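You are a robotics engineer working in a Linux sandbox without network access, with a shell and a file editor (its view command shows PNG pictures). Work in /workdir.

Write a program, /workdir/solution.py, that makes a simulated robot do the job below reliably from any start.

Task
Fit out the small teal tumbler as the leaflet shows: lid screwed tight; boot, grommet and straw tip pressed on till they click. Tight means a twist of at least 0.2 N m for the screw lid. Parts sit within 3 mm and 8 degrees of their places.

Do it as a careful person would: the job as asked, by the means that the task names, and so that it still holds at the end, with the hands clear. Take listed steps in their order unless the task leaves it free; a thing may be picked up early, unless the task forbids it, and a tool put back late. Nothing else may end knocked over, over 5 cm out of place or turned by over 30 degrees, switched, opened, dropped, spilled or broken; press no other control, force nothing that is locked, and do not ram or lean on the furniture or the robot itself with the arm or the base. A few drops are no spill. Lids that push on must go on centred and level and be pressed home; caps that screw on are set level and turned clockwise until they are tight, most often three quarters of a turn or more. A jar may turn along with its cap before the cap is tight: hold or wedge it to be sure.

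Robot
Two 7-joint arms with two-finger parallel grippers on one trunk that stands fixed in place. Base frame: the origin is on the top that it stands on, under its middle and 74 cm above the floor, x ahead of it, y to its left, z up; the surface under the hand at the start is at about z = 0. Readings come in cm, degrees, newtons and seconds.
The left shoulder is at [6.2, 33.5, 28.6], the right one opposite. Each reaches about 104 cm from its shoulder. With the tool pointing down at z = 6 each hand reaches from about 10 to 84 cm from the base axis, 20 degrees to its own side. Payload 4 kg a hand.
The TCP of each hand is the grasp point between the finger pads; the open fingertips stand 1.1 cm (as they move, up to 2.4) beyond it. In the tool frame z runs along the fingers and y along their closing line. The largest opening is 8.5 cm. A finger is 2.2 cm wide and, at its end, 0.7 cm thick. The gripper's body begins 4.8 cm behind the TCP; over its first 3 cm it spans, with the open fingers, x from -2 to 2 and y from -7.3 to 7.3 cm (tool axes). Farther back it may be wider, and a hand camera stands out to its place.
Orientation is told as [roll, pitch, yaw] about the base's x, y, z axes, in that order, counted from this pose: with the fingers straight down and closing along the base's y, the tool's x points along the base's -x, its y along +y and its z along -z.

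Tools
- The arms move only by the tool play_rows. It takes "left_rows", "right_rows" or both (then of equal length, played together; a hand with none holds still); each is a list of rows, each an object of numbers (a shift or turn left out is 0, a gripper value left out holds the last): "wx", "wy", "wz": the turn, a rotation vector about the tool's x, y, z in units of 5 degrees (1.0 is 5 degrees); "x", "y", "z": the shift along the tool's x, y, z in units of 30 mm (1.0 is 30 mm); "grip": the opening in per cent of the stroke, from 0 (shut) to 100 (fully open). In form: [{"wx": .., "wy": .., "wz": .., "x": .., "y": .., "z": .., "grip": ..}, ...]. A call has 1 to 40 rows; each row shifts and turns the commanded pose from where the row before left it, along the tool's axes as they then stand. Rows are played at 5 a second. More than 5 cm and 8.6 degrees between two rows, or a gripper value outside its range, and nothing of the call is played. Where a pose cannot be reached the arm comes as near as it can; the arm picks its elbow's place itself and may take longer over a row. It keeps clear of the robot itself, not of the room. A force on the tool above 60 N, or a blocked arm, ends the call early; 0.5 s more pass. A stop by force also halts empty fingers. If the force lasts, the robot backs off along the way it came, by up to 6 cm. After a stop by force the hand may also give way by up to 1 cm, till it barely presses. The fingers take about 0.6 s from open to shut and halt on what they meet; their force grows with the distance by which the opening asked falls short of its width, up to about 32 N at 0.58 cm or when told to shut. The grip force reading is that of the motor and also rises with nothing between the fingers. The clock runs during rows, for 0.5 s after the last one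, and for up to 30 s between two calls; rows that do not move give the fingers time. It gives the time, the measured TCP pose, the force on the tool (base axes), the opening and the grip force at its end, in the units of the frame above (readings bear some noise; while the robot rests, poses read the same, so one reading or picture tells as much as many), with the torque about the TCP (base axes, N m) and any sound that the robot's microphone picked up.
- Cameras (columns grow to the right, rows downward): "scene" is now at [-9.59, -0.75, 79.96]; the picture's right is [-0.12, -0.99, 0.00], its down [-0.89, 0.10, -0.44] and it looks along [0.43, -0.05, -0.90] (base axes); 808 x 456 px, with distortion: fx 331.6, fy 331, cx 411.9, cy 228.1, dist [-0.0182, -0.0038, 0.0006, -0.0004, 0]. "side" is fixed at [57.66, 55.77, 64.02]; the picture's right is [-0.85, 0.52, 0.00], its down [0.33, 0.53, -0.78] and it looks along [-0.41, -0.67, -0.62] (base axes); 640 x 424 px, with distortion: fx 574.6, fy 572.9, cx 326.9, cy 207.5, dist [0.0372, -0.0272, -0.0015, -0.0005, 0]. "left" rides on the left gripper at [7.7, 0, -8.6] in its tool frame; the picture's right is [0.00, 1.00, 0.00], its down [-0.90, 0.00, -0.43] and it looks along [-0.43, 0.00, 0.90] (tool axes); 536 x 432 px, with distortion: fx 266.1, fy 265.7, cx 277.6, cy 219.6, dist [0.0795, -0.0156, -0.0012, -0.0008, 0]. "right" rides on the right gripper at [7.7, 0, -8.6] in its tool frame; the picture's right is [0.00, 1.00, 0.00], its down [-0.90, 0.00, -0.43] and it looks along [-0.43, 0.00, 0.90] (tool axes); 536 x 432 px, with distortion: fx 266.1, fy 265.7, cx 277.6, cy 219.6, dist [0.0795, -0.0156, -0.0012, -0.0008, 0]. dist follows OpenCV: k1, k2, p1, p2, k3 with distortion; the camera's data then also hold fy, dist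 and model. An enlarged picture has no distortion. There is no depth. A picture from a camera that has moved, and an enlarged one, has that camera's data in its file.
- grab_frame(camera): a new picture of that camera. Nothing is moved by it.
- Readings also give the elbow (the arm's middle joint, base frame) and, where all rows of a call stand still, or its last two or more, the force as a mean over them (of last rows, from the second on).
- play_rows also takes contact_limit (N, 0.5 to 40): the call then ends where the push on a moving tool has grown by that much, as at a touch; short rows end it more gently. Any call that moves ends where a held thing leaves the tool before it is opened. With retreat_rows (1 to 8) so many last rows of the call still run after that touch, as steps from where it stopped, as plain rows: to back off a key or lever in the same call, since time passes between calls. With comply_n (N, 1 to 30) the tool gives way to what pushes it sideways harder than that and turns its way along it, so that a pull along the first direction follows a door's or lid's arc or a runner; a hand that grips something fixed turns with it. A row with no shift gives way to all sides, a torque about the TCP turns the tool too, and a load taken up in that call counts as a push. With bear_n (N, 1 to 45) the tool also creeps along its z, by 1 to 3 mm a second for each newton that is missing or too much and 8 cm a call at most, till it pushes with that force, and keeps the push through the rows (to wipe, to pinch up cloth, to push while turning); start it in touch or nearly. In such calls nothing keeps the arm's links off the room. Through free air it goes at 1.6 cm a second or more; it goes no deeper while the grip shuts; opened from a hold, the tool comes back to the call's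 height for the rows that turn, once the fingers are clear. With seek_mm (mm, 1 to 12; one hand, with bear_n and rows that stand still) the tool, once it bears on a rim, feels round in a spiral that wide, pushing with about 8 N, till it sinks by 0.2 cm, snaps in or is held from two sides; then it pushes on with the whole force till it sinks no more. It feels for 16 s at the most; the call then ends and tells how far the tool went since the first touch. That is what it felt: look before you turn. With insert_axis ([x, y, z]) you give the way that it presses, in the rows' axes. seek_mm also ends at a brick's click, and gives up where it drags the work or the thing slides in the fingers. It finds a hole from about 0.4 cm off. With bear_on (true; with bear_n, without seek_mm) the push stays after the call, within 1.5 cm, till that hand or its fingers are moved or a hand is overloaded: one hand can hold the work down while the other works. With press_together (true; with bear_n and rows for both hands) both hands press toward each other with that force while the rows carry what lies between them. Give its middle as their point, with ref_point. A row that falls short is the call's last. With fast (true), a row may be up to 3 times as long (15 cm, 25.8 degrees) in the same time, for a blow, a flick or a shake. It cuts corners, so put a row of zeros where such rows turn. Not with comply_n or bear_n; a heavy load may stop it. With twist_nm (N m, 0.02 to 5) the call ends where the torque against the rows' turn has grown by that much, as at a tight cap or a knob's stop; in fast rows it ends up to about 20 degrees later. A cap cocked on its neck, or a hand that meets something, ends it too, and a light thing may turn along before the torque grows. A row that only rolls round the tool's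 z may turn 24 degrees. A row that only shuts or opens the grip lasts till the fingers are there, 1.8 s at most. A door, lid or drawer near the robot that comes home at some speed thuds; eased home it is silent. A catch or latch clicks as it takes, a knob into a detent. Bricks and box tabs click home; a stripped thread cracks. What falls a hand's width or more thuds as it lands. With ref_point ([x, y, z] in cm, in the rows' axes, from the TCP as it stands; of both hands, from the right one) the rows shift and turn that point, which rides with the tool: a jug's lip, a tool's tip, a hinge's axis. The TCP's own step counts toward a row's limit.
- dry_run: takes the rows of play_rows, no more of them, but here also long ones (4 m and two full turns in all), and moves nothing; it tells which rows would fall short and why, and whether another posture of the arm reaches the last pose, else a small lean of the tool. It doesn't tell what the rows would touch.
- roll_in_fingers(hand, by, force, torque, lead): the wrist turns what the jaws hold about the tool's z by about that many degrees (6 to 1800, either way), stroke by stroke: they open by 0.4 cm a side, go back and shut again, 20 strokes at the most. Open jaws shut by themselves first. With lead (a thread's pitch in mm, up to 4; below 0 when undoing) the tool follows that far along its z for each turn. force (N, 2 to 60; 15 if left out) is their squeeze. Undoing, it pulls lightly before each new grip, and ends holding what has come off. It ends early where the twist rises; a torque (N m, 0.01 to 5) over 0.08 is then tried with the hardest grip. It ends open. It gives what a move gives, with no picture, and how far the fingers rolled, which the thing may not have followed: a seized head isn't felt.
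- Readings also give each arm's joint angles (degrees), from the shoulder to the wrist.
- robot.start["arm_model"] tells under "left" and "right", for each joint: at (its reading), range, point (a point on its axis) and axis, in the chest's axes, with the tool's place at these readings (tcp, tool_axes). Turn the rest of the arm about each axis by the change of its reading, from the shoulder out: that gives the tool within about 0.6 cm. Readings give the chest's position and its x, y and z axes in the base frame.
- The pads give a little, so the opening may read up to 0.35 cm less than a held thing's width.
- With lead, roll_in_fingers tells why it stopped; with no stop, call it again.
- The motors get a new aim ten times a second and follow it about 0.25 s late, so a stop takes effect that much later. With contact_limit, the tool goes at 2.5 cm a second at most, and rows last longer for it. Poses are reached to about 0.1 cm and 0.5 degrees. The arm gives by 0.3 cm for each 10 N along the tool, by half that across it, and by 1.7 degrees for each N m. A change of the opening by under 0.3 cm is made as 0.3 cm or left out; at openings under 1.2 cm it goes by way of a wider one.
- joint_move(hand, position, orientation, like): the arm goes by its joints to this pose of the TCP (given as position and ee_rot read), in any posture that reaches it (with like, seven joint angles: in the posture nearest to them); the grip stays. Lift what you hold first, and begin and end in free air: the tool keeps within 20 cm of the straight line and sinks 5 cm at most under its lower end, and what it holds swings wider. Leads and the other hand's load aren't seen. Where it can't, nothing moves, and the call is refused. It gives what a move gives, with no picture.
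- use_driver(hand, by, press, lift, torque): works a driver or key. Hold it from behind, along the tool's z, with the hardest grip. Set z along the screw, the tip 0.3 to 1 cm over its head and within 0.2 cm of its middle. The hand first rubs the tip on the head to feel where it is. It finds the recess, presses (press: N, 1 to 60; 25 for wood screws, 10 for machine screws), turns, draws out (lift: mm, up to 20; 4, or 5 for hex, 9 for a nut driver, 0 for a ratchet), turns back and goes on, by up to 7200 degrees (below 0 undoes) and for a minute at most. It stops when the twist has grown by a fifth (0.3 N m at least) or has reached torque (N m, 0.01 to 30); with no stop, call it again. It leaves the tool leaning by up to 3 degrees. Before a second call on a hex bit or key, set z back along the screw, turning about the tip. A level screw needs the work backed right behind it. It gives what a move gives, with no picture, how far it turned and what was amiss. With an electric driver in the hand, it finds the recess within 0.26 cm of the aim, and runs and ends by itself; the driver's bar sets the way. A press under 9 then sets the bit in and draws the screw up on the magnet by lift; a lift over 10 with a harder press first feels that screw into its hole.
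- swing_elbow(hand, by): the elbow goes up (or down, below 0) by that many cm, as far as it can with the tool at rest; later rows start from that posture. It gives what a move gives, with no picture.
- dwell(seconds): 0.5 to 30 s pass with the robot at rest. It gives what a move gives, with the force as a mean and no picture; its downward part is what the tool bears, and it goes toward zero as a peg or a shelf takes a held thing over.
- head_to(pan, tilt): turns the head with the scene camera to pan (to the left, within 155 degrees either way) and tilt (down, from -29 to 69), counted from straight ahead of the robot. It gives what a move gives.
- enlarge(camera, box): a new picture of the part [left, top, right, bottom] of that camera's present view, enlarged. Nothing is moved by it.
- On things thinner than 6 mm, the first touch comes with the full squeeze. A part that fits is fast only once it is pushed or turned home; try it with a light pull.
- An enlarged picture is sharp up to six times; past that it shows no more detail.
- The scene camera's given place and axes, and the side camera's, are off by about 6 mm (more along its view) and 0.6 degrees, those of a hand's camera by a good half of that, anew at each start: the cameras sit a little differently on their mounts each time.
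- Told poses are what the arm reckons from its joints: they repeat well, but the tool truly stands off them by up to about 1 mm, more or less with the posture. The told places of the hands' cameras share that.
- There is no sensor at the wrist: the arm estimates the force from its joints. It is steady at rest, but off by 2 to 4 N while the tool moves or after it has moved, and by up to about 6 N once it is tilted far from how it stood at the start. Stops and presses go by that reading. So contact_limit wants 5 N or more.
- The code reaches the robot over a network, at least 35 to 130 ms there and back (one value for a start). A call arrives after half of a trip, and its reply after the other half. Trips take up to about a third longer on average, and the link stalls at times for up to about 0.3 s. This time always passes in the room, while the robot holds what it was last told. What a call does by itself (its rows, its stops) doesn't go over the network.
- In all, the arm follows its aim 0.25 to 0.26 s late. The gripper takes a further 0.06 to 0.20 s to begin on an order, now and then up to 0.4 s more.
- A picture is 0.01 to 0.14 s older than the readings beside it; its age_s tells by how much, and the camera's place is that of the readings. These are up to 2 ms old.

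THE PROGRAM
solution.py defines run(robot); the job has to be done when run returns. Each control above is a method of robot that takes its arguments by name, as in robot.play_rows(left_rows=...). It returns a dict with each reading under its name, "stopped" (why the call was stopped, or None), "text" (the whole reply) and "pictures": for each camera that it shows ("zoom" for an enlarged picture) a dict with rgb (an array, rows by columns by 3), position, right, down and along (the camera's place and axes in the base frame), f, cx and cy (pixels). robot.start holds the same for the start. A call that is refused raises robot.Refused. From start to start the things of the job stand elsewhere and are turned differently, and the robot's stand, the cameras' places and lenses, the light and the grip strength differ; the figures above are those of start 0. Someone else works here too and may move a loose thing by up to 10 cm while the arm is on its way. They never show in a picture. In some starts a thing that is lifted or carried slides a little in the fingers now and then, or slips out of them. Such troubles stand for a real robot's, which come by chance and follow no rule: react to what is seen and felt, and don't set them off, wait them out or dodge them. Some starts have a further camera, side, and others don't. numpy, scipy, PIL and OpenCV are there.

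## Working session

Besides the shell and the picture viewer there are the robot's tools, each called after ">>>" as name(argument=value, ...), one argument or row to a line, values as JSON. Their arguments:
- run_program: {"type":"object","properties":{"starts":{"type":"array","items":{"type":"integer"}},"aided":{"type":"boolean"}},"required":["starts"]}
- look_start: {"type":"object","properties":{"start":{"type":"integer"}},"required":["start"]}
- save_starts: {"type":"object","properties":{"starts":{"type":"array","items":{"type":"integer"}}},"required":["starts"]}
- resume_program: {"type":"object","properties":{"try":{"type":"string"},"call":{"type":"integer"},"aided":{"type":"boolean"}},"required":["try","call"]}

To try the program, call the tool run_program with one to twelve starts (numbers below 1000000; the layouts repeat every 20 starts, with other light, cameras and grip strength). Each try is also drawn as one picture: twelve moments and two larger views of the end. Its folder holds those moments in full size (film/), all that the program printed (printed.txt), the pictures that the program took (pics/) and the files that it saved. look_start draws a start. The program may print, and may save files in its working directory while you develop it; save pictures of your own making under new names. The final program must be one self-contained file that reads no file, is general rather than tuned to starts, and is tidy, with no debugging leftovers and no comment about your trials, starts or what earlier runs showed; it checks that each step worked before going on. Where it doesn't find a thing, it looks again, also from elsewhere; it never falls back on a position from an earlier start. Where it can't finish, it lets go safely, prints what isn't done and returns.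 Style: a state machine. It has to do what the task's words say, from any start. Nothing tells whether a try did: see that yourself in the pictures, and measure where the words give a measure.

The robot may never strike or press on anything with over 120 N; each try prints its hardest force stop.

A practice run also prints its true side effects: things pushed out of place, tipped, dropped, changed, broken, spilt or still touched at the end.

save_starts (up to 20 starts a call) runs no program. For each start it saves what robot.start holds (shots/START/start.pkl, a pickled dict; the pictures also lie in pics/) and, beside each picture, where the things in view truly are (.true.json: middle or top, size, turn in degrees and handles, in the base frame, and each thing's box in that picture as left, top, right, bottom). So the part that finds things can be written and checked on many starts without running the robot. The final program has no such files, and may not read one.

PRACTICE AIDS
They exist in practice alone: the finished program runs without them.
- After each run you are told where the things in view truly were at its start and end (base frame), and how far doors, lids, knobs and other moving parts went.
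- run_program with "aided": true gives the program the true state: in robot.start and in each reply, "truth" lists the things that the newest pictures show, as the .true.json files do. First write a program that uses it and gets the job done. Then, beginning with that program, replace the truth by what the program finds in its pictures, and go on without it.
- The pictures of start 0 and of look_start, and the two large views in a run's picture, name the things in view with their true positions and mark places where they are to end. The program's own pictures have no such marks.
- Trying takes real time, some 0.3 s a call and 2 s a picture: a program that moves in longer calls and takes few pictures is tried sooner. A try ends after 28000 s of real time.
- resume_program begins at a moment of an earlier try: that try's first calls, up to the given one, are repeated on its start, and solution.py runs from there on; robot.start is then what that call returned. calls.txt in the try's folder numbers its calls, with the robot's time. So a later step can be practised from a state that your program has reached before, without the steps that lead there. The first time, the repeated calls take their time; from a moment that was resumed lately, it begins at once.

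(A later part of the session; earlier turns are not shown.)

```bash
            if self.height() < self.entry - 0.6:
                arm.glide(self.tool_over(first_touch + 0.7), step=0.5, contact_limit=6)
        arm.glide(self.tool_over(-0.4), step=0.2, contact_limit=6)
        if not arm.holds():
            raise Trouble('it slipped out of the fingers')
        if self.height() > first_touch + 0.35:
            raise Trouble('it does not go in')
        if part.click is not None:
            self.push(arm, 24.)
        part.pose = shift(z=first_touch * (self.link.clicks == self.clicks)) @ self.place
        arm.let_go()
        arm.glide(shift(z=max(4., self.entry + 2) if part.top < 10 else 4.) @ arm.aim, step=1.)
        return State.INSPECT if part.name == 'boot' else State.CHECK

    def push(self, arm, most):
        """Presses down in small steps till the click comes."""
        for _ in range(14):
            if self.link.clicks > self.clicks or arm.reading('force')[2] > most:
                break
            arm.glide(shift(z=-0.12) @ arm.aim)

    def press(self):
        """Presses a push fit home with the fingertips on its top."""
        arm, part = self.arm, self.part
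        opening = max(0., 2 * part.click - PAD_THICKNESS)
        tools = shift(*part.pose[:3, 3]) @ shift(z=part.top + fingertip(opening)) @ turn('z', SPINS) @ HANG
        runs = shift(z=[2., -1.]) @ tools[:, None]
        index, joints, _ = best_way(arm, runs, 0 * SPINS, self.room.solids(self.room.fitted() + [part]), 1 / 50)
        if index is None:
            raise Trouble('no hand can press it')
        arm.grip(opening)
        arm.travel(joints, runs[index, 0])
        arm.glide(runs[index, 1], step=0.2, contact_limit=6)
        self.push(arm, 36.)
        arm.move(runs[index, 0])
        if self.link.clicks == self.clicks:
            raise Trouble('it does not click')
        part.pose = self.place
        return State.CHECK

    def check(self):
        """Looks whether the part sits as it should."""
        room, part = self.room, self.part
        self.arm = arm = self.look_down(np.r_[part.pose[:2, 3], max(part.heights(part.pose).max(), self.place[2, 3] + self.entry)], (5., 8., 12.))
        top = carry(part.pose, part.top * UP[None])[0]
        view = arm.look(around(top - UP, max(4., min(part.radius + 1, 6.5))))
        before = room.named['boot'].pose[:3, 3]
        self.see_cup(view, part.figure(), 0.3)
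        self.place[:2, 3] = room.named['boot'].pose[:2, 3]
        guess = shift(*room.named['boot'].pose[:3, 3] - before) @ part.pose
        fit = refit(part, guess, [view], (.06, .06, .3, 3., 3., 10.), room.screens([part]), 2000)
        rise, lean = fit.pose[2, 3] - self.place[2, 3], between(fit.pose[:3, 2], UP)
        part.pose = fit.pose
        if fit.merit < 0.35 or lean > 6 or rise > 0.8:
            raise Trouble('it does not sit in its place')
        if part.click is not None and self.link.clicks == self.clicks:
            return State.PRESS
        if part.name == 'lid' and not self.tight:
            return State.RUN_DOWN if rise > 0.2 else State.TIGHTEN
        if rise > 0.28:
            raise Trouble('it sits too high')
        part.pose, part.fitted = upright(shift(*self.place[:3, 3] - fit.pose[:3, 3]) @ fit.pose, self.place[2, 3]), True
        return State.NEXT

    # ---- the lid

    def run_down(self, strokes=2, sweep=STROKE_ANGLE):
        """Screws the lid down, bearing on it; the tumbler turns along at the end."""
        room, lid = self.room, self.part
        for _ in range(strokes):
            way = plan_turn(room, self.arms, sweep)
            if way is None:
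                raise Trouble('no hand can turn it')
            arm, joints, start = way
            arm.other.rest()
            arm.grip(lid.grasps[0].opening)
            arm.travel(joints, start)
            self.onto_lid(arm)
            arm.take(lid, lid.grasps[0], inv(arm.pose) @ lid.pose)
            arm.play([{'wz': 2.}] * int(sweep / 10), bear_n=8)
            arm.aim = arm.pose
            lid.pose = shift(z=max(-LID_START / 2, self.place[2, 3] - lid.pose[2, 3])) @ lid.pose
            arm.let_go()
            arm.back_off(3.5)
        self.see_handle(arm)
        return State.TIGHTEN

    def onto_lid(self, arm):
        """Looks at the lid from just above it and comes down round it."""
        lid = self.part
        fit = refit(lid, lid.pose, [arm.look(around(lid.middle(), 4.))], (.4, .4, .05, .5, .5, 0.), tries=2000)
        if fit.merit < 0.35:
            raise Trouble('the tumbler is not where it was')
        change = shift(*fit.step[:2])
        lid.pose = change @ lid.pose
        self.room.move_cup(change @ self.room.cup().pose)
        goal = arm.aim @ shift(z=3.5)
        goal[:2, 3] = lid.pose[:2, 3]
        arm.move(goal @ shift(z=-2.5))
        arm.move(goal, step=0.5, contact_limit=7)

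    def see_handle(self, arm):
        """Finds where the handle points after the tumbler may have turned."""
        room, handle = self.room, self.room.named['handle']
        others = [body for part in room.fitted() + [self.part] if part is not handle for body in part.figure()]
        poses = shift(*handle.pose[:3, 3]) @ turn('z', np.arange(0., 360., 12.))
        for _ in range(3):
            arm.glide(shift(z=3) @ arm.aim)
            view = arm.look(around(handle.pose[:3, 3] - 2 * UP, 7.))
            fits = [Fit(handle.bodies[1:], pose, [view], shift(*pose[:3, 3]), (.05, .05, .05, .3, .3, 4.),
                        others + moved(handle.bodies[:1], pose)).search(100).polish() for pose in poses]
            best = max(fits, key=lambda fit: fit.score * min(fit.shown, 0.6))
            if best.score > 0.5 and best.shown > 0.25:
                handle.pose = upright(best.pose, handle.pose[2, 3])
                return
            arm.move(arm.aim @ turn('z', -100))
        raise Trouble('the handle is not in sight')

    def tighten(self):
        """One hand steadies the tumbler while the other twists the lid tight."""
        room, lid, sweep = self.room, self.part, 48.
        plan = plan_tightening(room, self.arms, sweep)
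        if plan is None:
            self.troubles += 1
            return State.GIVE_UP if self.troubles > PATIENCE else self.run_down(1, 70.)
        holder, turner = plan.holder, plan.holder.other
        holder.rest()
        turner.grip(lid.grasps[0].opening)
        turner.travel(plan.twist_joints, plan.twist[0])
        before = lid.pose[:3, 3]
        self.onto_lid(turner)
        clasp = shift(*lid.pose[:3, 3] - before) @ plan.clasp
        holder.grip(7.8)
        holder.travel(plan.clasp_joints, plan.clasp[0])
        holder.move(clasp[-1], step=0.5, contact_limit=8)
        if abs(holder.grip(0) - 5.7) > 0.5:
            raise Trouble('the steadying hand missed the tumbler')
        start = turner.aim
        for _ in range(12):
            turner.take(lid, lid.grasps[0], inv(turner.pose) @ lid.pose)
            self.tight = bool(turner.play([{'wz': 0.4}] * int(sweep / 2 - 6), twist_nm=TWISTS[0])['stopped'])
            if self.tight:
                turner.play([{'wz': 0.4}] * 6, twist_nm=TWISTS[1])
            turner.aim = turner.pose
            turner.let_go()
            if self.tight:
                break
            turner.move(start)
        holder.grip(7.8)
        holder.back_off(7)
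        turner.back_off(4)
        holder.rest()
        if not self.tight:
            raise Trouble('it does not get tight')
        lid.pose = shift(*lid.pose[:2, 3], self.place[2, 3])
        return State.CHECK

    # ---- when something has gone wrong

    def lay_down(self):
        """Puts the held part down at a free place, as it is held."""
        arm, part = self.arm, self.arm.part
        spot = self.room.free_spot(min(part.radius, 6.) + 2, [], (30., 18. * SIDES[arm.side]))
        tools = turn('z', SPINS) @ HANG
        held = carry(tools @ arm.hold, part.hull)
        lowest = np.minimum(held[..., 2].min(1), -fingertip(arm.opening) - 0.2)
        tools = shift(*(spot - np.column_stack([held[..., :2].mean(1), lowest])).T) @ tools
        runs = shift(z=[5., -0.3]) @ tools[:, None]
        solids = self.room.solids()
        gap = gap_to_solids(place_balls(shift(z=2.) @ tools, arm.tool_balls()), solids + self.room.trunk())
        index, joints, _ = best_way(arm, runs, tightness(gap, 0., 2.), solids)
        if index is None:
            raise Trouble('there is no place to put it down')
        arm.other.rest()
        arm.travel(joints, runs[index, 0])
        arm.glide(runs[index, 1], step=0.25, contact_limit=6)
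        part.pose = arm.pose @ arm.hold
        arm.let_go()
        arm.back_off(5)
        return State.INSPECT

    def recover(self):
        """Frees the hands, and looks at the table afresh."""
        for arm in self.arms:
            arm.aim = arm.pose
            if arm.part and not arm.holds():
                arm.part.pose, arm.part = None, None
            if not arm.part:
                arm.grip(max(arm.opening + 1.5, 3.))
        for arm in sorted(self.arms, key=lambda arm: arm.pose[2, 2], reverse=True):
            if arm.gaps(arm.joints, self.room.solids()) < 2:
                arm.back_off(4)
        if any(arm.camera is None for arm in self.arms):
            return State.PREPARE
        return State.SURVEY

    def finish(self):
        for arm in self.arms:
            arm.rest()
        return State.END

    def give_up(self):
        self.recover()
        if self.arm.part:
            self.lay_down()
        return State.FINISH


def run(robot):
    Job(robot).run()
E
cat > dev/harness.py <<'E'


# ======================================================================= dev harness
import time as _time, traceback as _tb, sys as _sys, pickle as _pk, zlib as _z
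np.set_printoptions(precision=2, suppress=True, linewidth=220)
_LOG = open('log.txt', 'w'); _T = {}; _J = []; _N = [0]; _LAST = {}
_NAME = dict(boot='silicone boot', tumbler='small teal tumbler', handle='ring handle', seal='seal ring', lid='screw lid', grommet='straw grommet', straw='drinking straw', daisy='daisy topper', tip='straw tip')
def _log(*a): print(*a, file=_LOG, flush=True)
_print = print
def print(*a, **k):
    if k: return _print(*a, **k)
    _log('!!', *a); _print(f'[{_N[0]}]', *a)
_call = Link.call
def _c(self, control, **kw):
    r = _call(self, control, **kw); _N[0] += 1; _LAST['r'] = r
    for t in r.get('truth') or []:
        o = _T.get(t['name'])
        if o and t['name'] in _NAME.values() and norm(np.subtract(o['centre'], t['centre'])) > 1 and _J[0].part.name not in [k for k, v in _NAME.items() if v == t['name']]:
            _log('   MOVED', t['name'], o['centre'], t['centre'], t['tilt'])
        _T[t['name']] = dict(t, n=_N[0])
    h = kw.get('hand') or ('left' if 'left_rows' in kw else 'right' if 'right_rows' in kw else None)
    ex = [l for l in r['text'].split('\n') if l and not l.startswith(('time', 'left_', 'right_', 'chest', 'head pan', 'left joints', 'right joints', 'stopped'))]
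    if h:
        o = {k: v for k, v in kw.items() if 'rows' not in k and k not in ('hand', 'position', 'orientation', 'like')}
        rows = kw.get(h + '_rows'); g = f"grip{rows[0]['grip']*.085:.1f}" if rows and 'grip' in rows[0] else f'n{len(rows)}' if rows else 'joint'
        _log(f"  {_N[0]} {h[0]} {g} t={r['time']} p={r[h+'_position']} r={r[h+'_ee_rot']} F={r[h+'_force']} Mz={r[h+'_moment'][2]} w={r[h+'_opening']} {o or ''} {r['stopped'] or ''}", *ex)
    else: _log(f"  {_N[0]} {control} {kw.get('camera','')} {kw.get('box','')}")
    return r
Link.call = _c
def _err(part, pose):
    t = _T.get(_NAME[part.name])
    if not t or pose is None: return f'{part.name}: ' + ('none' if pose is None else f'{part.middle(pose)} tilt {between(pose[:3,2],UP):.0f}')
    return f"{part.name} at {part.middle(pose)} err {part.middle(pose)-t['centre']} tilt {between(pose[:3,2],UP):.1f}/{t['tilt']} age {_N[0]-t['n']}"
_pol = Fit.polish; _FITS = []
def _p(self):
    _pol(self); f = _sys._getframe(1); name = f.f_code.co_name
    if name == 'refit': f = f.f_back; name = f.f_code.co_name + ':' + _sys._getframe(1).f_locals['thing'].name
    if not name.startswith(('<', 'find')): _log(f'     fit {name} score {self.score:.2f} shown {self.shown:.2f} step {self.step[:3]} {np.degrees(self.step[3:])}'); _draw(self, name)
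    return self
Fit.polish = _p
def _draw(fit, name):
    for v in fit.views:
        if not hasattr(v, 'im'): v.im = v.rgb.astype(np.uint8)[..., ::-1].copy(); v.k = 0
        P, px, _, w = v.outline(fit.bodies_in(v), 5 / v.scale(fit.axes[:3, 3])); s = v.shows(P, fit.screens)
        for q in px[s]: cv2.circle(v.im, (int(round(q[0])), int(round(q[1]))), 1, ((0, 0, 255), (0, 255, 0), (255, 80, 0), (0, 220, 255))[v.k % 4], -1)
        v.k += 1; cv2.imwrite(f'fit_{v.n:04d}.jpg', v.im)
_look = Camera.look
def _l(self, *a, **k):
    v = _look(self, *a, **k); v.n = _N[0]
    _pk.dump(dict(camera=v.camera, cast=self.cast, f=v.focal, middle=v.middle, truth=dict(_T), tools={a.side: (a.pose, a.opening, a.hold if a.part else None) for a in _J[0].arms},
                  poses={t.name + str(i) * (t.name == 'board'): t.pose for i, t in enumerate(_J[0].room.fixtures + _J[0].room.parts)}), open(f'view_{v.n:04d}.pkl', 'wb'))
    return v
Camera.look = _l
_lf = Room.look_for
def _f(self, part, views, *a, **k):
    f = _lf(self, part, views, *a, **k); _log('     look_for', f'{f.merit:.2f} ' + _err(part, f.pose) if f else part.name + ' nothing')
    if f: _draw(f, '')
    return f
Room.look_for = _f
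def _wrap(name):
    f = getattr(Job, name)
    def g(self, *a):
        t = _time.process_time(); _log(f'== {name} {self.part.name} [{_N[0]}]')
        try: return f(self, *a)
        finally:
            arm = self.arm; _log(f'   after {name} cpu {_time.process_time()-t:.1f}:', _err(self.part, arm.pose @ arm.hold if arm.part else self.part.pose))
    setattr(Job, name, g)
for _s in State:
    if _s is not State.END: _wrap(_s.name.lower())
_sp = Job.see_place
def _spl(self, *a):
    _sp(self, *a); arm = self.arm; top = self.room.fitted()[-1]
    _log('     held', _err(self.part, arm.pose @ arm.hold), '| top', _err(top, top.pose))
Job.see_place = _spl
def run(robot):
    job = Job(robot); _J.append(job)
    try: job.run()
    except Exception: _log(_tb.format_exc()); _print(_tb.format_exc()[-600:])
    _print(f'cpu {_time.process_time():.0f}')
E
cat > build.sh <<'E'
#!/bin/bash
cd /workdir; cat src/*.py > solution.py; [ "$1" = dev ] && cat dev/harness.py >> solution.py; python3 -m py_compile solution.py && wc -l solution.py
E
chmod +x build.sh; ./build.sh dev; python3 -m pyflakes solution.py 2>&1 | head
```

```text
2085 solution.py
python3.13: No module named pyflakes
```

```bash
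cd /workdir; wc -l src/* dev/*; cat build.sh; ls runs | tail -5; ls w
```

```text
    17 src/00_head.py
    90 src/10_geometry.py
   107 src/20_kinematics.py
   184 src/30_shapes.py
   215 src/40_vision.py
   170 src/42_things.py
    73 src/44_find.py
   200 src/46_room.py
   271 src/50_arm.py
   222 src/60_plans.py
   457 src/70_job.py
    36 dev/collect.py
    16 dev/collect2.py
    16 dev/e1.py
    14 dev/e10.py
    28 dev/e11.py
    20 dev/e2.py
    22 dev/e3.py
    37 dev/e4.py
    14 dev/e5.py
     7 dev/e6.py
     8 dev/e7.py
    16 dev/e8.py
    14 dev/e9.py
    12 dev/ecommon.py
    79 dev/harness.py
    55 dev/kin.py
    79 dev/lib0.py
    48 dev/xroom.py
  2527 total
#!/bin/bash
cd /workdir; cat src/*.py > solution.py; [ "$1" = dev ] && cat dev/harness.py >> solution.py; python3 -m py_compile solution.py && wc -l solution.py
017_start32
017_start35
017_start36
017_start38
017_start39
a.png
all.txt
b.png
cal.pkl
cal.py
dm.py
grid.png
k.py
lay.py
leaf.png
m.png
m1.png
pm.py
t1.py
t10.py
t2.py
t3.py
t4.py
t5.py
t6.py
t7.py
t8.py
t9.py
topview.py
truthlib.py
vt.py
```

```bash
cd /workdir; cat src/00_head.py src/10_geometry.py src/20_kinematics.py src/30_shapes.py
```

```text
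"""Fits out the teal tumbler as its leaflet shows."""
import copy
import enum
import warnings
from types import SimpleNamespace

import cv2
import numpy as np
from numpy.linalg import inv, norm
from scipy.spatial import cKDTree
from scipy.spatial.transform import Rotation


class Trouble(Exception):
    """A step went wrong and has to be begun anew."""


# --------------------------------------------------------------------------- geometry
# A pose is a 4 x 4 matrix, or a stack of them. Lengths are in cm, angles in degrees.

UP = np.array([0., 0., 1.])
HANG = np.diag([-1., 1., -1., 1.])      # the tool, fingers down, at roll = pitch = yaw = 0


def unit(v):
    v = np.asarray(v, float)
    return v / np.maximum(norm(v, axis=-1, keepdims=True), 1e-9)


def shift(x=0., y=0., z=0.):
    x, y, z = np.broadcast_arrays(x, y, z)
    pose = np.tile(np.eye(4), x.shape + (1, 1))
    pose[..., :3, 3] = np.stack([x, y, z], -1)
    return pose


def turn(axis, angle):
    """A turn about 'x', 'y' or 'z'."""
    angle = np.radians(angle)
    i, j = {'x': (1, 2), 'y': (2, 0), 'z': (0, 1)}[axis]
    pose = np.tile(np.eye(4), np.shape(angle) + (1, 1))
    pose[..., i, i] = pose[..., j, j] = np.cos(angle)
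    pose[..., j, i] = np.sin(angle)
    pose[..., i, j] = -np.sin(angle)
    return pose


def nudge(step):
    """The pose made of a shift (step[:3]) and a rotation vector in radians (step[3:])."""
    pose = shift(*step[:3])
    pose[:3, :3] = Rotation.from_rotvec(step[3:]).as_matrix()
    return pose


def frame(origin, z, x=(1., 0.01, 0.02)):
    """The pose at origin with this z axis, and its x axis as near to x as can be."""
    z = unit(z)
    y = unit(np.cross(z, x))
    pose = shift(*origin)
    pose[:3, :3] = np.column_stack([np.cross(y, z), y, z])
    return pose


def carry(pose, points):
    """Points (n x 3) given in the frame of each pose, in the outer frame."""
    return points @ np.swapaxes(pose[..., :3, :3], -1, -2) + pose[..., None, :3, 3]


def pairs(a, b):
    """Every product of a pose of the stack a with a pose of the stack b."""
    return (np.reshape(a, (-1, 1, 4, 4)) @ np.reshape(b, (1, -1, 4, 4))).reshape(-1, 4, 4)


def between(a, b):
    """The angle between two directions."""
    return np.degrees(np.arccos(np.clip(np.sum(unit(a) * unit(b), -1), -1, 1)))


def azimuth(v):
    return np.degrees(np.arctan2(v[..., 1], v[..., 0]))


def wrap(angle, period=360.):
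    return (angle + period / 2) % period - period / 2


class Solid:
    """A box, or a cylinder about z, that the arms keep clear of."""

    def __init__(self, pose, half_size, cylinder=False):
        self.pose, self.half, self.cylinder = pose, np.array(half_size, float), cylinder

    def distance(self, points):
        local = np.abs((points - self.pose[:3, 3]) @ self.pose[:3, :3])
        if self.cylinder:
            local = np.stack([np.hypot(local[..., 0], local[..., 1]), local[..., 2]], -1)
        over = local - self.half
        return norm(np.maximum(over, 0), axis=-1) + np.minimum(over.max(-1), 0)

    def moved(self, pose):
        return Solid(pose @ self.pose, self.half, self.cylinder)


def rod(radius, bottom, top, x=0., y=0.):
    return Solid(shift(x, y, (bottom + top) / 2), (radius, (top - bottom) / 2), cylinder=True)


# --------------------------------------------------------------------------- the arms' build

SIDES = {'left': 1., 'right': -1.}
UPPER_ARM, FOREARM, HAND = 42.08, 31.45, 30.95
JOINT_RANGE = np.array([175., 126., 175., 145., 175., 117., 175.])
JOINT_RESERVE = np.array([25., 15., 25., 8., 25., 12., 25.])
SWINGS = np.arange(-45., 76., 15.)      # of the elbow, outward about the shoulder-wrist line
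STROKE = 8.5
PAD_WIDTH, PAD_LENGTH, PAD_THICKNESS = 2.2, 3.75, 0.7


def shoulder(side):
    return np.array([6., 33. * SIDES[side], 28.58])


def forward(side, joints):
    """Elbow, wrist and tool pose for joint angles."""
    s, q = SIDES[side], np.moveaxis(joints, -1, 0)
    upper = shift(*shoulder(side)) @ turn('z', -s * q[0]) @ turn('y', q[1])
    upper = upper @ shift(0, 1.18 * s, UPPER_ARM)
    fore = upper @ turn('z', s * q[2]) @ turn('y', q[3]) @ shift(0, -1.28 * s, FOREARM)
    tool = fore @ turn('z', s * q[4]) @ turn('y', q[5]) @ turn('z', s * q[6] + 180)
    return upper[..., :3, 3], fore[..., :3, 3], tool @ shift(z=HAND)


def inverse(side, tool, swing):
    """Joint angles, elbow up, for tool poses and swings of the elbow."""
    s, swing = SIDES[side], np.radians(swing)[..., None]
    wrist = tool[..., :3, 3] - HAND * tool[..., :3, 2] - shoulder(side) + 0 * swing
    reach = wrist
    for _ in range(3):
        along = unit(reach)
        length = np.clip(norm(reach, axis=-1, keepdims=True),
                         15., UPPER_ARM + FOREARM - 0.01)
        lift = np.arccos((UPPER_ARM ** 2 + length ** 2 - FOREARM ** 2) / (2 * UPPER_ARM * length))
        up = unit(UP - along * along[..., 2:])
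        across = np.cos(swing) * up + np.sin(swing) * s * np.cross(up, along)
        upper = np.cos(lift) * along + np.sin(lift) * across
        q1, q2 = azimuth(upper), between(upper, UP)
        first = turn('z', q1) @ turn('y', q2)
        fore = np.einsum('...ji,...j->...i', first[..., :3, :3], along * length - UPPER_ARM * upper)
        q3, q4 = azimuth(fore), between(fore, UP)
        second = first @ turn('z', q3) @ turn('y', q4)
        reach = wrist - 1.18 * s * first[..., :3, 1] + 1.28 * s * second[..., :3, 1]
    rest = np.swapaxes(second[..., :3, :3], -1, -2) @ tool[..., :3, :3]
    q5, q6 = azimuth(rest[..., 2]), between(rest[..., 2], UP)
    q7 = np.degrees(np.arctan2(-rest[..., 2, 1], rest[..., 2, 0]))
    return np.stack([-s * q1, q2, s * q3, q4, s * q5, q6, s * q7], -1)


def strain(joints):
    """A cost that grows toward the joints' stops and the singular postures."""
    room = JOINT_RANGE - np.abs(joints)
    cost = np.sum(np.maximum(0, 1 - room / JOINT_RESERVE) ** 2, -1)
    for joint, least in ((1, 25.), (3, 45.), (5, 20.)):
        cost = cost + 2 * np.maximum(0, 1 - joints[..., joint] / least) ** 2
    return np.where((room.min(-1) < 2) | (joints[..., 3] < 15), np.inf, cost)


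def fingertip(opening):
    """How far the fingertips stand beyond the TCP."""
    return 1.1 + 5.715 * (np.sqrt(1 - (opening / 11.43 - 0.1) ** 2) - 0.766)


def hand_balls(opening):
    """Balls (x, y, z, radius in the tool frame) that cover the gripper and the wrist."""
    h, e = opening / 2, fingertip(opening)
    finger = [(x, h + 0.35, e - 0.35, 0.36) for x in (-0.75, 0., 0.75)]
    finger += [(x, h + 0.7, e - back, 0.7) for x in (-0.45, 0.45) for back in (1.2, 2.2, 3.2)]
    for x in (-0.7, 0.7):
        finger += [(x, h + 0.6, e - 5., 1.2), (x, h + 2., e - 4.9, 1.2), (x, 5.9, -7.6, 1.3),
                   (x, h / 2 + 3.9, e / 2 - 6.2, 1.2), (x, 2.3, -7.5, 2.2)]
    body = [(0, 0, -11.5, 4.), (0, 0, -15.5, 4.2), (0, 0, -20, 4.3), (0, 0, -25.5, 4.7),
            (0, 0, -HAND, 5.), (8.3, 0, -11.2, 2.2), (5.3, 0, -13, 1.2), (-4.4, 0, -11.4, 2.4)]
    body += [(6.6, y, -17, 2.3) for y in (-3, 0, 3)]
    return np.array(finger + [(x, -y, z, r) for x, y, z, r in finger] + body)


def link_balls(side, joints):
    """Balls (base frame) that cover the upper arm and the forearm."""
    elbow, wrist, _ = forward(side, joints)
    centres = [shoulder(side) + (elbow - shoulder(side)) * t for t in (0.2, 0.4, 0.6, 0.8, 1.)]
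    centres += [elbow + (wrist - elbow) * t for t in (0.2, 0.4, 0.6, 0.8)]
    centres = np.stack(centres, -2)
    return np.concatenate([centres, np.full(centres.shape[:-1] + (1,), 5.3)], -1)


def place_balls(pose, balls):
    centres = carry(pose, balls[:, :3])
    return np.concatenate([centres, np.broadcast_to(balls[:, 3:], centres.shape[:-1] + (1,))], -1)


def gap_to_solids(balls, solids):
    gap = balls[..., 2]
    for solid in solids:
        gap = np.minimum(gap, solid.distance(balls[..., :3]))
    return np.min(gap - balls[..., 3], -1)


def gap_to_balls(balls, others):
    a, b = balls[..., :3], others[..., :3]
    square = (np.sum(a * a, -1)[..., :, None] + np.sum(b * b, -1)[..., None, :]
              - 2 * a @ np.swapaxes(b, -1, -2))
    gap = np.sqrt(np.maximum(square, 0)) - balls[..., :, None, 3] - others[..., None, :, 3]
    return gap.min((-1, -2))


# --------------------------------------------------------------------------- shapes as a camera sees them
# A body gives its outline from an eye as rows of: point (3), tangent (3), outward normal (3),
# weight. It also tells which points it hides from that eye.

def spin(section, angles):
    """Vectors (r, z) of a section, turned about z."""
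    return np.column_stack([section[:, 0] * np.cos(angles), section[:, 0] * np.sin(angles), section[:, 1]])


def share_out(counts):
    """For so many samples on each piece: every sample's piece, and its place (0 to 1) along it."""
    piece = np.repeat(np.arange(len(counts)), counts)
    return piece, (np.arange(len(piece)) % counts[piece] + 0.5) / counts[piece]


class Body:
    pose, back = np.eye(4), np.eye(3)

    def moved(self, pose):
        body = copy.copy(self)
        body.pose = pose @ self.pose
        body.back = inv(body.pose[:3, :3].T)
        return body

    def local(self, points):
        return (points - self.pose[:3, 3]) @ self.back

    def rows(self, points, tangents, normals, weights):
        turned = self.pose[:3, :3].T
        return np.column_stack([carry(self.pose, points), tangents @ turned, normals @ turned, weights])

    def hides(self, points, eye):
        return np.zeros(len(points), bool)


class Wires(Body):
    """Lines on a body that hides nothing; each is a list of corners."""

    def __init__(self, lines):
        self.starts = np.concatenate([line[:-1] for line in lines], dtype=float)
        self.ways = np.concatenate([np.diff(line, axis=0) for line in lines], dtype=float)

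    def sample(self, spacing):
        k, along = share_out((norm(self.ways, axis=1) / spacing).astype(int) + 1)
        return k, self.starts[k] + along[:, None] * self.ways[k], unit(self.ways[k])

    def outline(self, eye, spacing):
        k, points, tangents = self.sample(spacing)
        return self.rows(points, tangents, 0 * points, np.ones(len(k)))


class Block(Wires):
    """A box about the origin."""

    def __init__(self, *half_size):
        self.half = np.array(half_size)
        axes = np.eye(3)
        self.faces = np.array([(a * axes[k - 1], b * axes[k - 2])
                               for k in range(3) for a in (-1, 1) for b in (-1, 1)])
        super().__init__([[(f + g + end * np.cross(f, g)) * self.half for end in (-1, 1)] for f, g in self.faces])

    def outline(self, eye, spacing):
        k, points, tangents = self.sample(spacing)
        facing = np.einsum('nij,nj->ni', self.faces[k], self.local(eye) - points) > 0
        weights = np.where(facing.all(1), 0.5, 1.)
        return self.rows(points, tangents, unit(self.faces[k].sum(1)), weights)[facing.any(1)]

    def skin(self, spacing):
        """Points spread over the top, a hair above it."""
        x, y = np.meshgrid(*(np.arange(spacing / 2 - half, half, spacing) for half in self.half[:2]))
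        return carry(self.pose, np.column_stack([x.ravel(), y.ravel(), np.full(x.size, self.half[2] + 0.02)]))

    def hides(self, points, eye):
        start = self.local(points)
        way = self.local(eye) - start + 1e-9
        near, far = np.sort([(-self.half - start) / way, (self.half - start) / way], 0)
        return np.maximum(near.max(-1), 0) < np.minimum(far.min(-1), 1)


class Lathe(Body):
    """A body of revolution about z, from the corners (r, z) of its section, anticlockwise."""

    def __init__(self, *corners):
        self.corners = np.array(corners, float)
        self.sides = np.roll(self.corners, -1, 0) - self.corners
        self.lengths = norm(self.sides, axis=1)
        self.normals = unit(self.sides[:, ::-1] * [1, -1])
        self.bends = between(np.roll(self.normals, 1, 0), self.normals)

    def outline(self, eye, spacing):
        eye = self.local(eye)
        return np.concatenate([self._rims(eye, spacing), self._flanks(eye, spacing)])

    def _rims(self, eye, spacing):
        radii = self.corners[:, 0]
        counts = np.clip(2 * np.pi * radii / spacing, 12, 120) * (radii > 0) * (self.bends > 25)
        k, angles = share_out(counts.astype(int))
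        angles = 2 * np.pi * angles
        sight = np.column_stack([eye[0] * np.cos(angles) + eye[1] * np.sin(angles), eye[2] + 0 * angles])
        before, after = (np.sum((sight - self.corners[k]) * self.normals[side], 1) > 0 for side in (k - 1, k))
        weights = np.where(before != after, 1., np.minimum(0.6, self.bends[k] / 130))
        tangents = np.column_stack([-np.sin(angles), np.cos(angles), 0 * angles])
        normals = spin(unit(self.normals[k - 1] + self.normals[k]), angles)
        return self.rows(spin(self.corners[k], angles), tangents, normals, weights)[before | after]

    def _flanks(self, eye, spacing):
        (r, z), (out, up) = self.corners.T, self.normals.T
        cosine = (r - up / np.maximum(out, 0.3) * (eye[2] - z)) / max(np.hypot(*eye[:2]), 1e-6)
        counts = (self.lengths / spacing + 0.5) * (out > 0.3) * (np.abs(cosine) < 1)
        k, along = (np.tile(values, 2) for values in share_out(counts.astype(int)))
        angles = np.arctan2(eye[1], eye[0]) + np.repeat([-1, 1], len(k) // 2) * np.arccos(cosine[k])
        return self.rows(spin(self.corners[k] + along[:, None] * self.sides[k], angles),
                         spin(unit(self.sides[k]), angles), spin(self.normals[k], angles), np.ones(len(k)))

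    def skin(self, spacing):
        """Points spread evenly over the surface, a hair above it."""
        k, along = share_out((self.lengths / spacing + 0.8).astype(int))
        rings = self.corners[k] + along[:, None] * self.sides[k] + 0.02 * self.normals[k]
        k, angles = share_out((2 * np.pi * np.abs(rings[:, 0]) / spacing).astype(int))
        return carry(self.pose, spin(rings[k], 2 * np.pi * angles))

    def hides(self, points, eye):
        start = self.local(points)[:, None]
        way = self.local(eye) - start
        rise = np.where(np.abs(self.sides[:, 1]) < 1e-3, 1e-3, self.sides[:, 1])
        height = (start[..., 2] - self.corners[:, 1]) / rise
        climb = way[..., 2] / rise
        radius, growth = self.corners[:, 0] + height * self.sides[:, 0], climb * self.sides[:, 0]
        a = np.sum(way[..., :2] ** 2, -1) - growth ** 2
        b = np.sum(way[..., :2] * start[..., :2], -1) - radius * growth
        square = b * b - a * (np.sum(start[..., :2] ** 2, -1) - radius ** 2)
        hidden = np.zeros(len(points), bool)
        for sign in (-1, 1):
            t = (sign * np.sqrt(np.abs(square)) - b) / np.where(a == 0, 1e-9, a)
            share = height + t * climb
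            hidden |= np.any((square > 0) & (t > 0) & (t < 1) & (share >= 0) & (share <= 1), 1)
        return hidden


def drum(radius, bottom, top):
    return Lathe((0, bottom), (radius, bottom), (radius, top), (0, top))


def tube(radius, *corners):
    return [drum(radius, 0, norm(b - a)).moved(frame(a, b - a))
            for a, b in zip(np.array(corners), np.array(corners[1:]))]


def moved(bodies, pose):
    return [body.moved(pose) for body in bodies]


def in_sight(points, eye, bodies):
    seen = np.ones(len(points), bool)
    for body in bodies:
        seen[seen] = ~body.hides(points[seen], eye)
    return seen


def pad_edges(opening):
    """The edges of the finger pads that the hand's own camera sees, in the tool frame."""
    half, end, radius = 1.09, fingertip(opening), 0.47
    arc = np.radians([0, 25, 50, 70, 90])
    nose = list(zip(half - radius + radius * np.cos(arc), end - radius + radius * np.sin(arc)))
    root = end - PAD_LENGTH
    face = [(half, root)] + nose + [(-x, z) for x, z in nose[::-1]] + [(-half, root)]
    lines = []
    for side in (-1, 1):
        inner, seam, outer = side * (opening / 2 + np.array([0.01, 0.17, 0.67]))
        lines += [[(x, inner, z) for x, z in face],
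                  [(half, seam, root), (half, seam, end - radius)],
                  [(half, outer, root), (half, outer, end - radius)],
                  [(half, seam, root), (half, outer, root)],
                  [(nose[1][0], y, nose[1][1]) for y in (inner, outer)]]
    return Wires(lines)


def finger_blocks(opening):
    """Boxes that hide about as much as the fingers do, in the tool frame."""
    links = ((0.33, 1.87, (1.1, 0.33, 1.87)), (0.95, 2.8, (0.8, 0.35, 2.2)), (1.6, 6.5, (1.9, 1.5, 2.7)))
    return [Block(*half).moved(shift(0, side * (opening / 2 + out), fingertip(opening) - back))
            for side in (-1, 1) for out, back, half in links]
```

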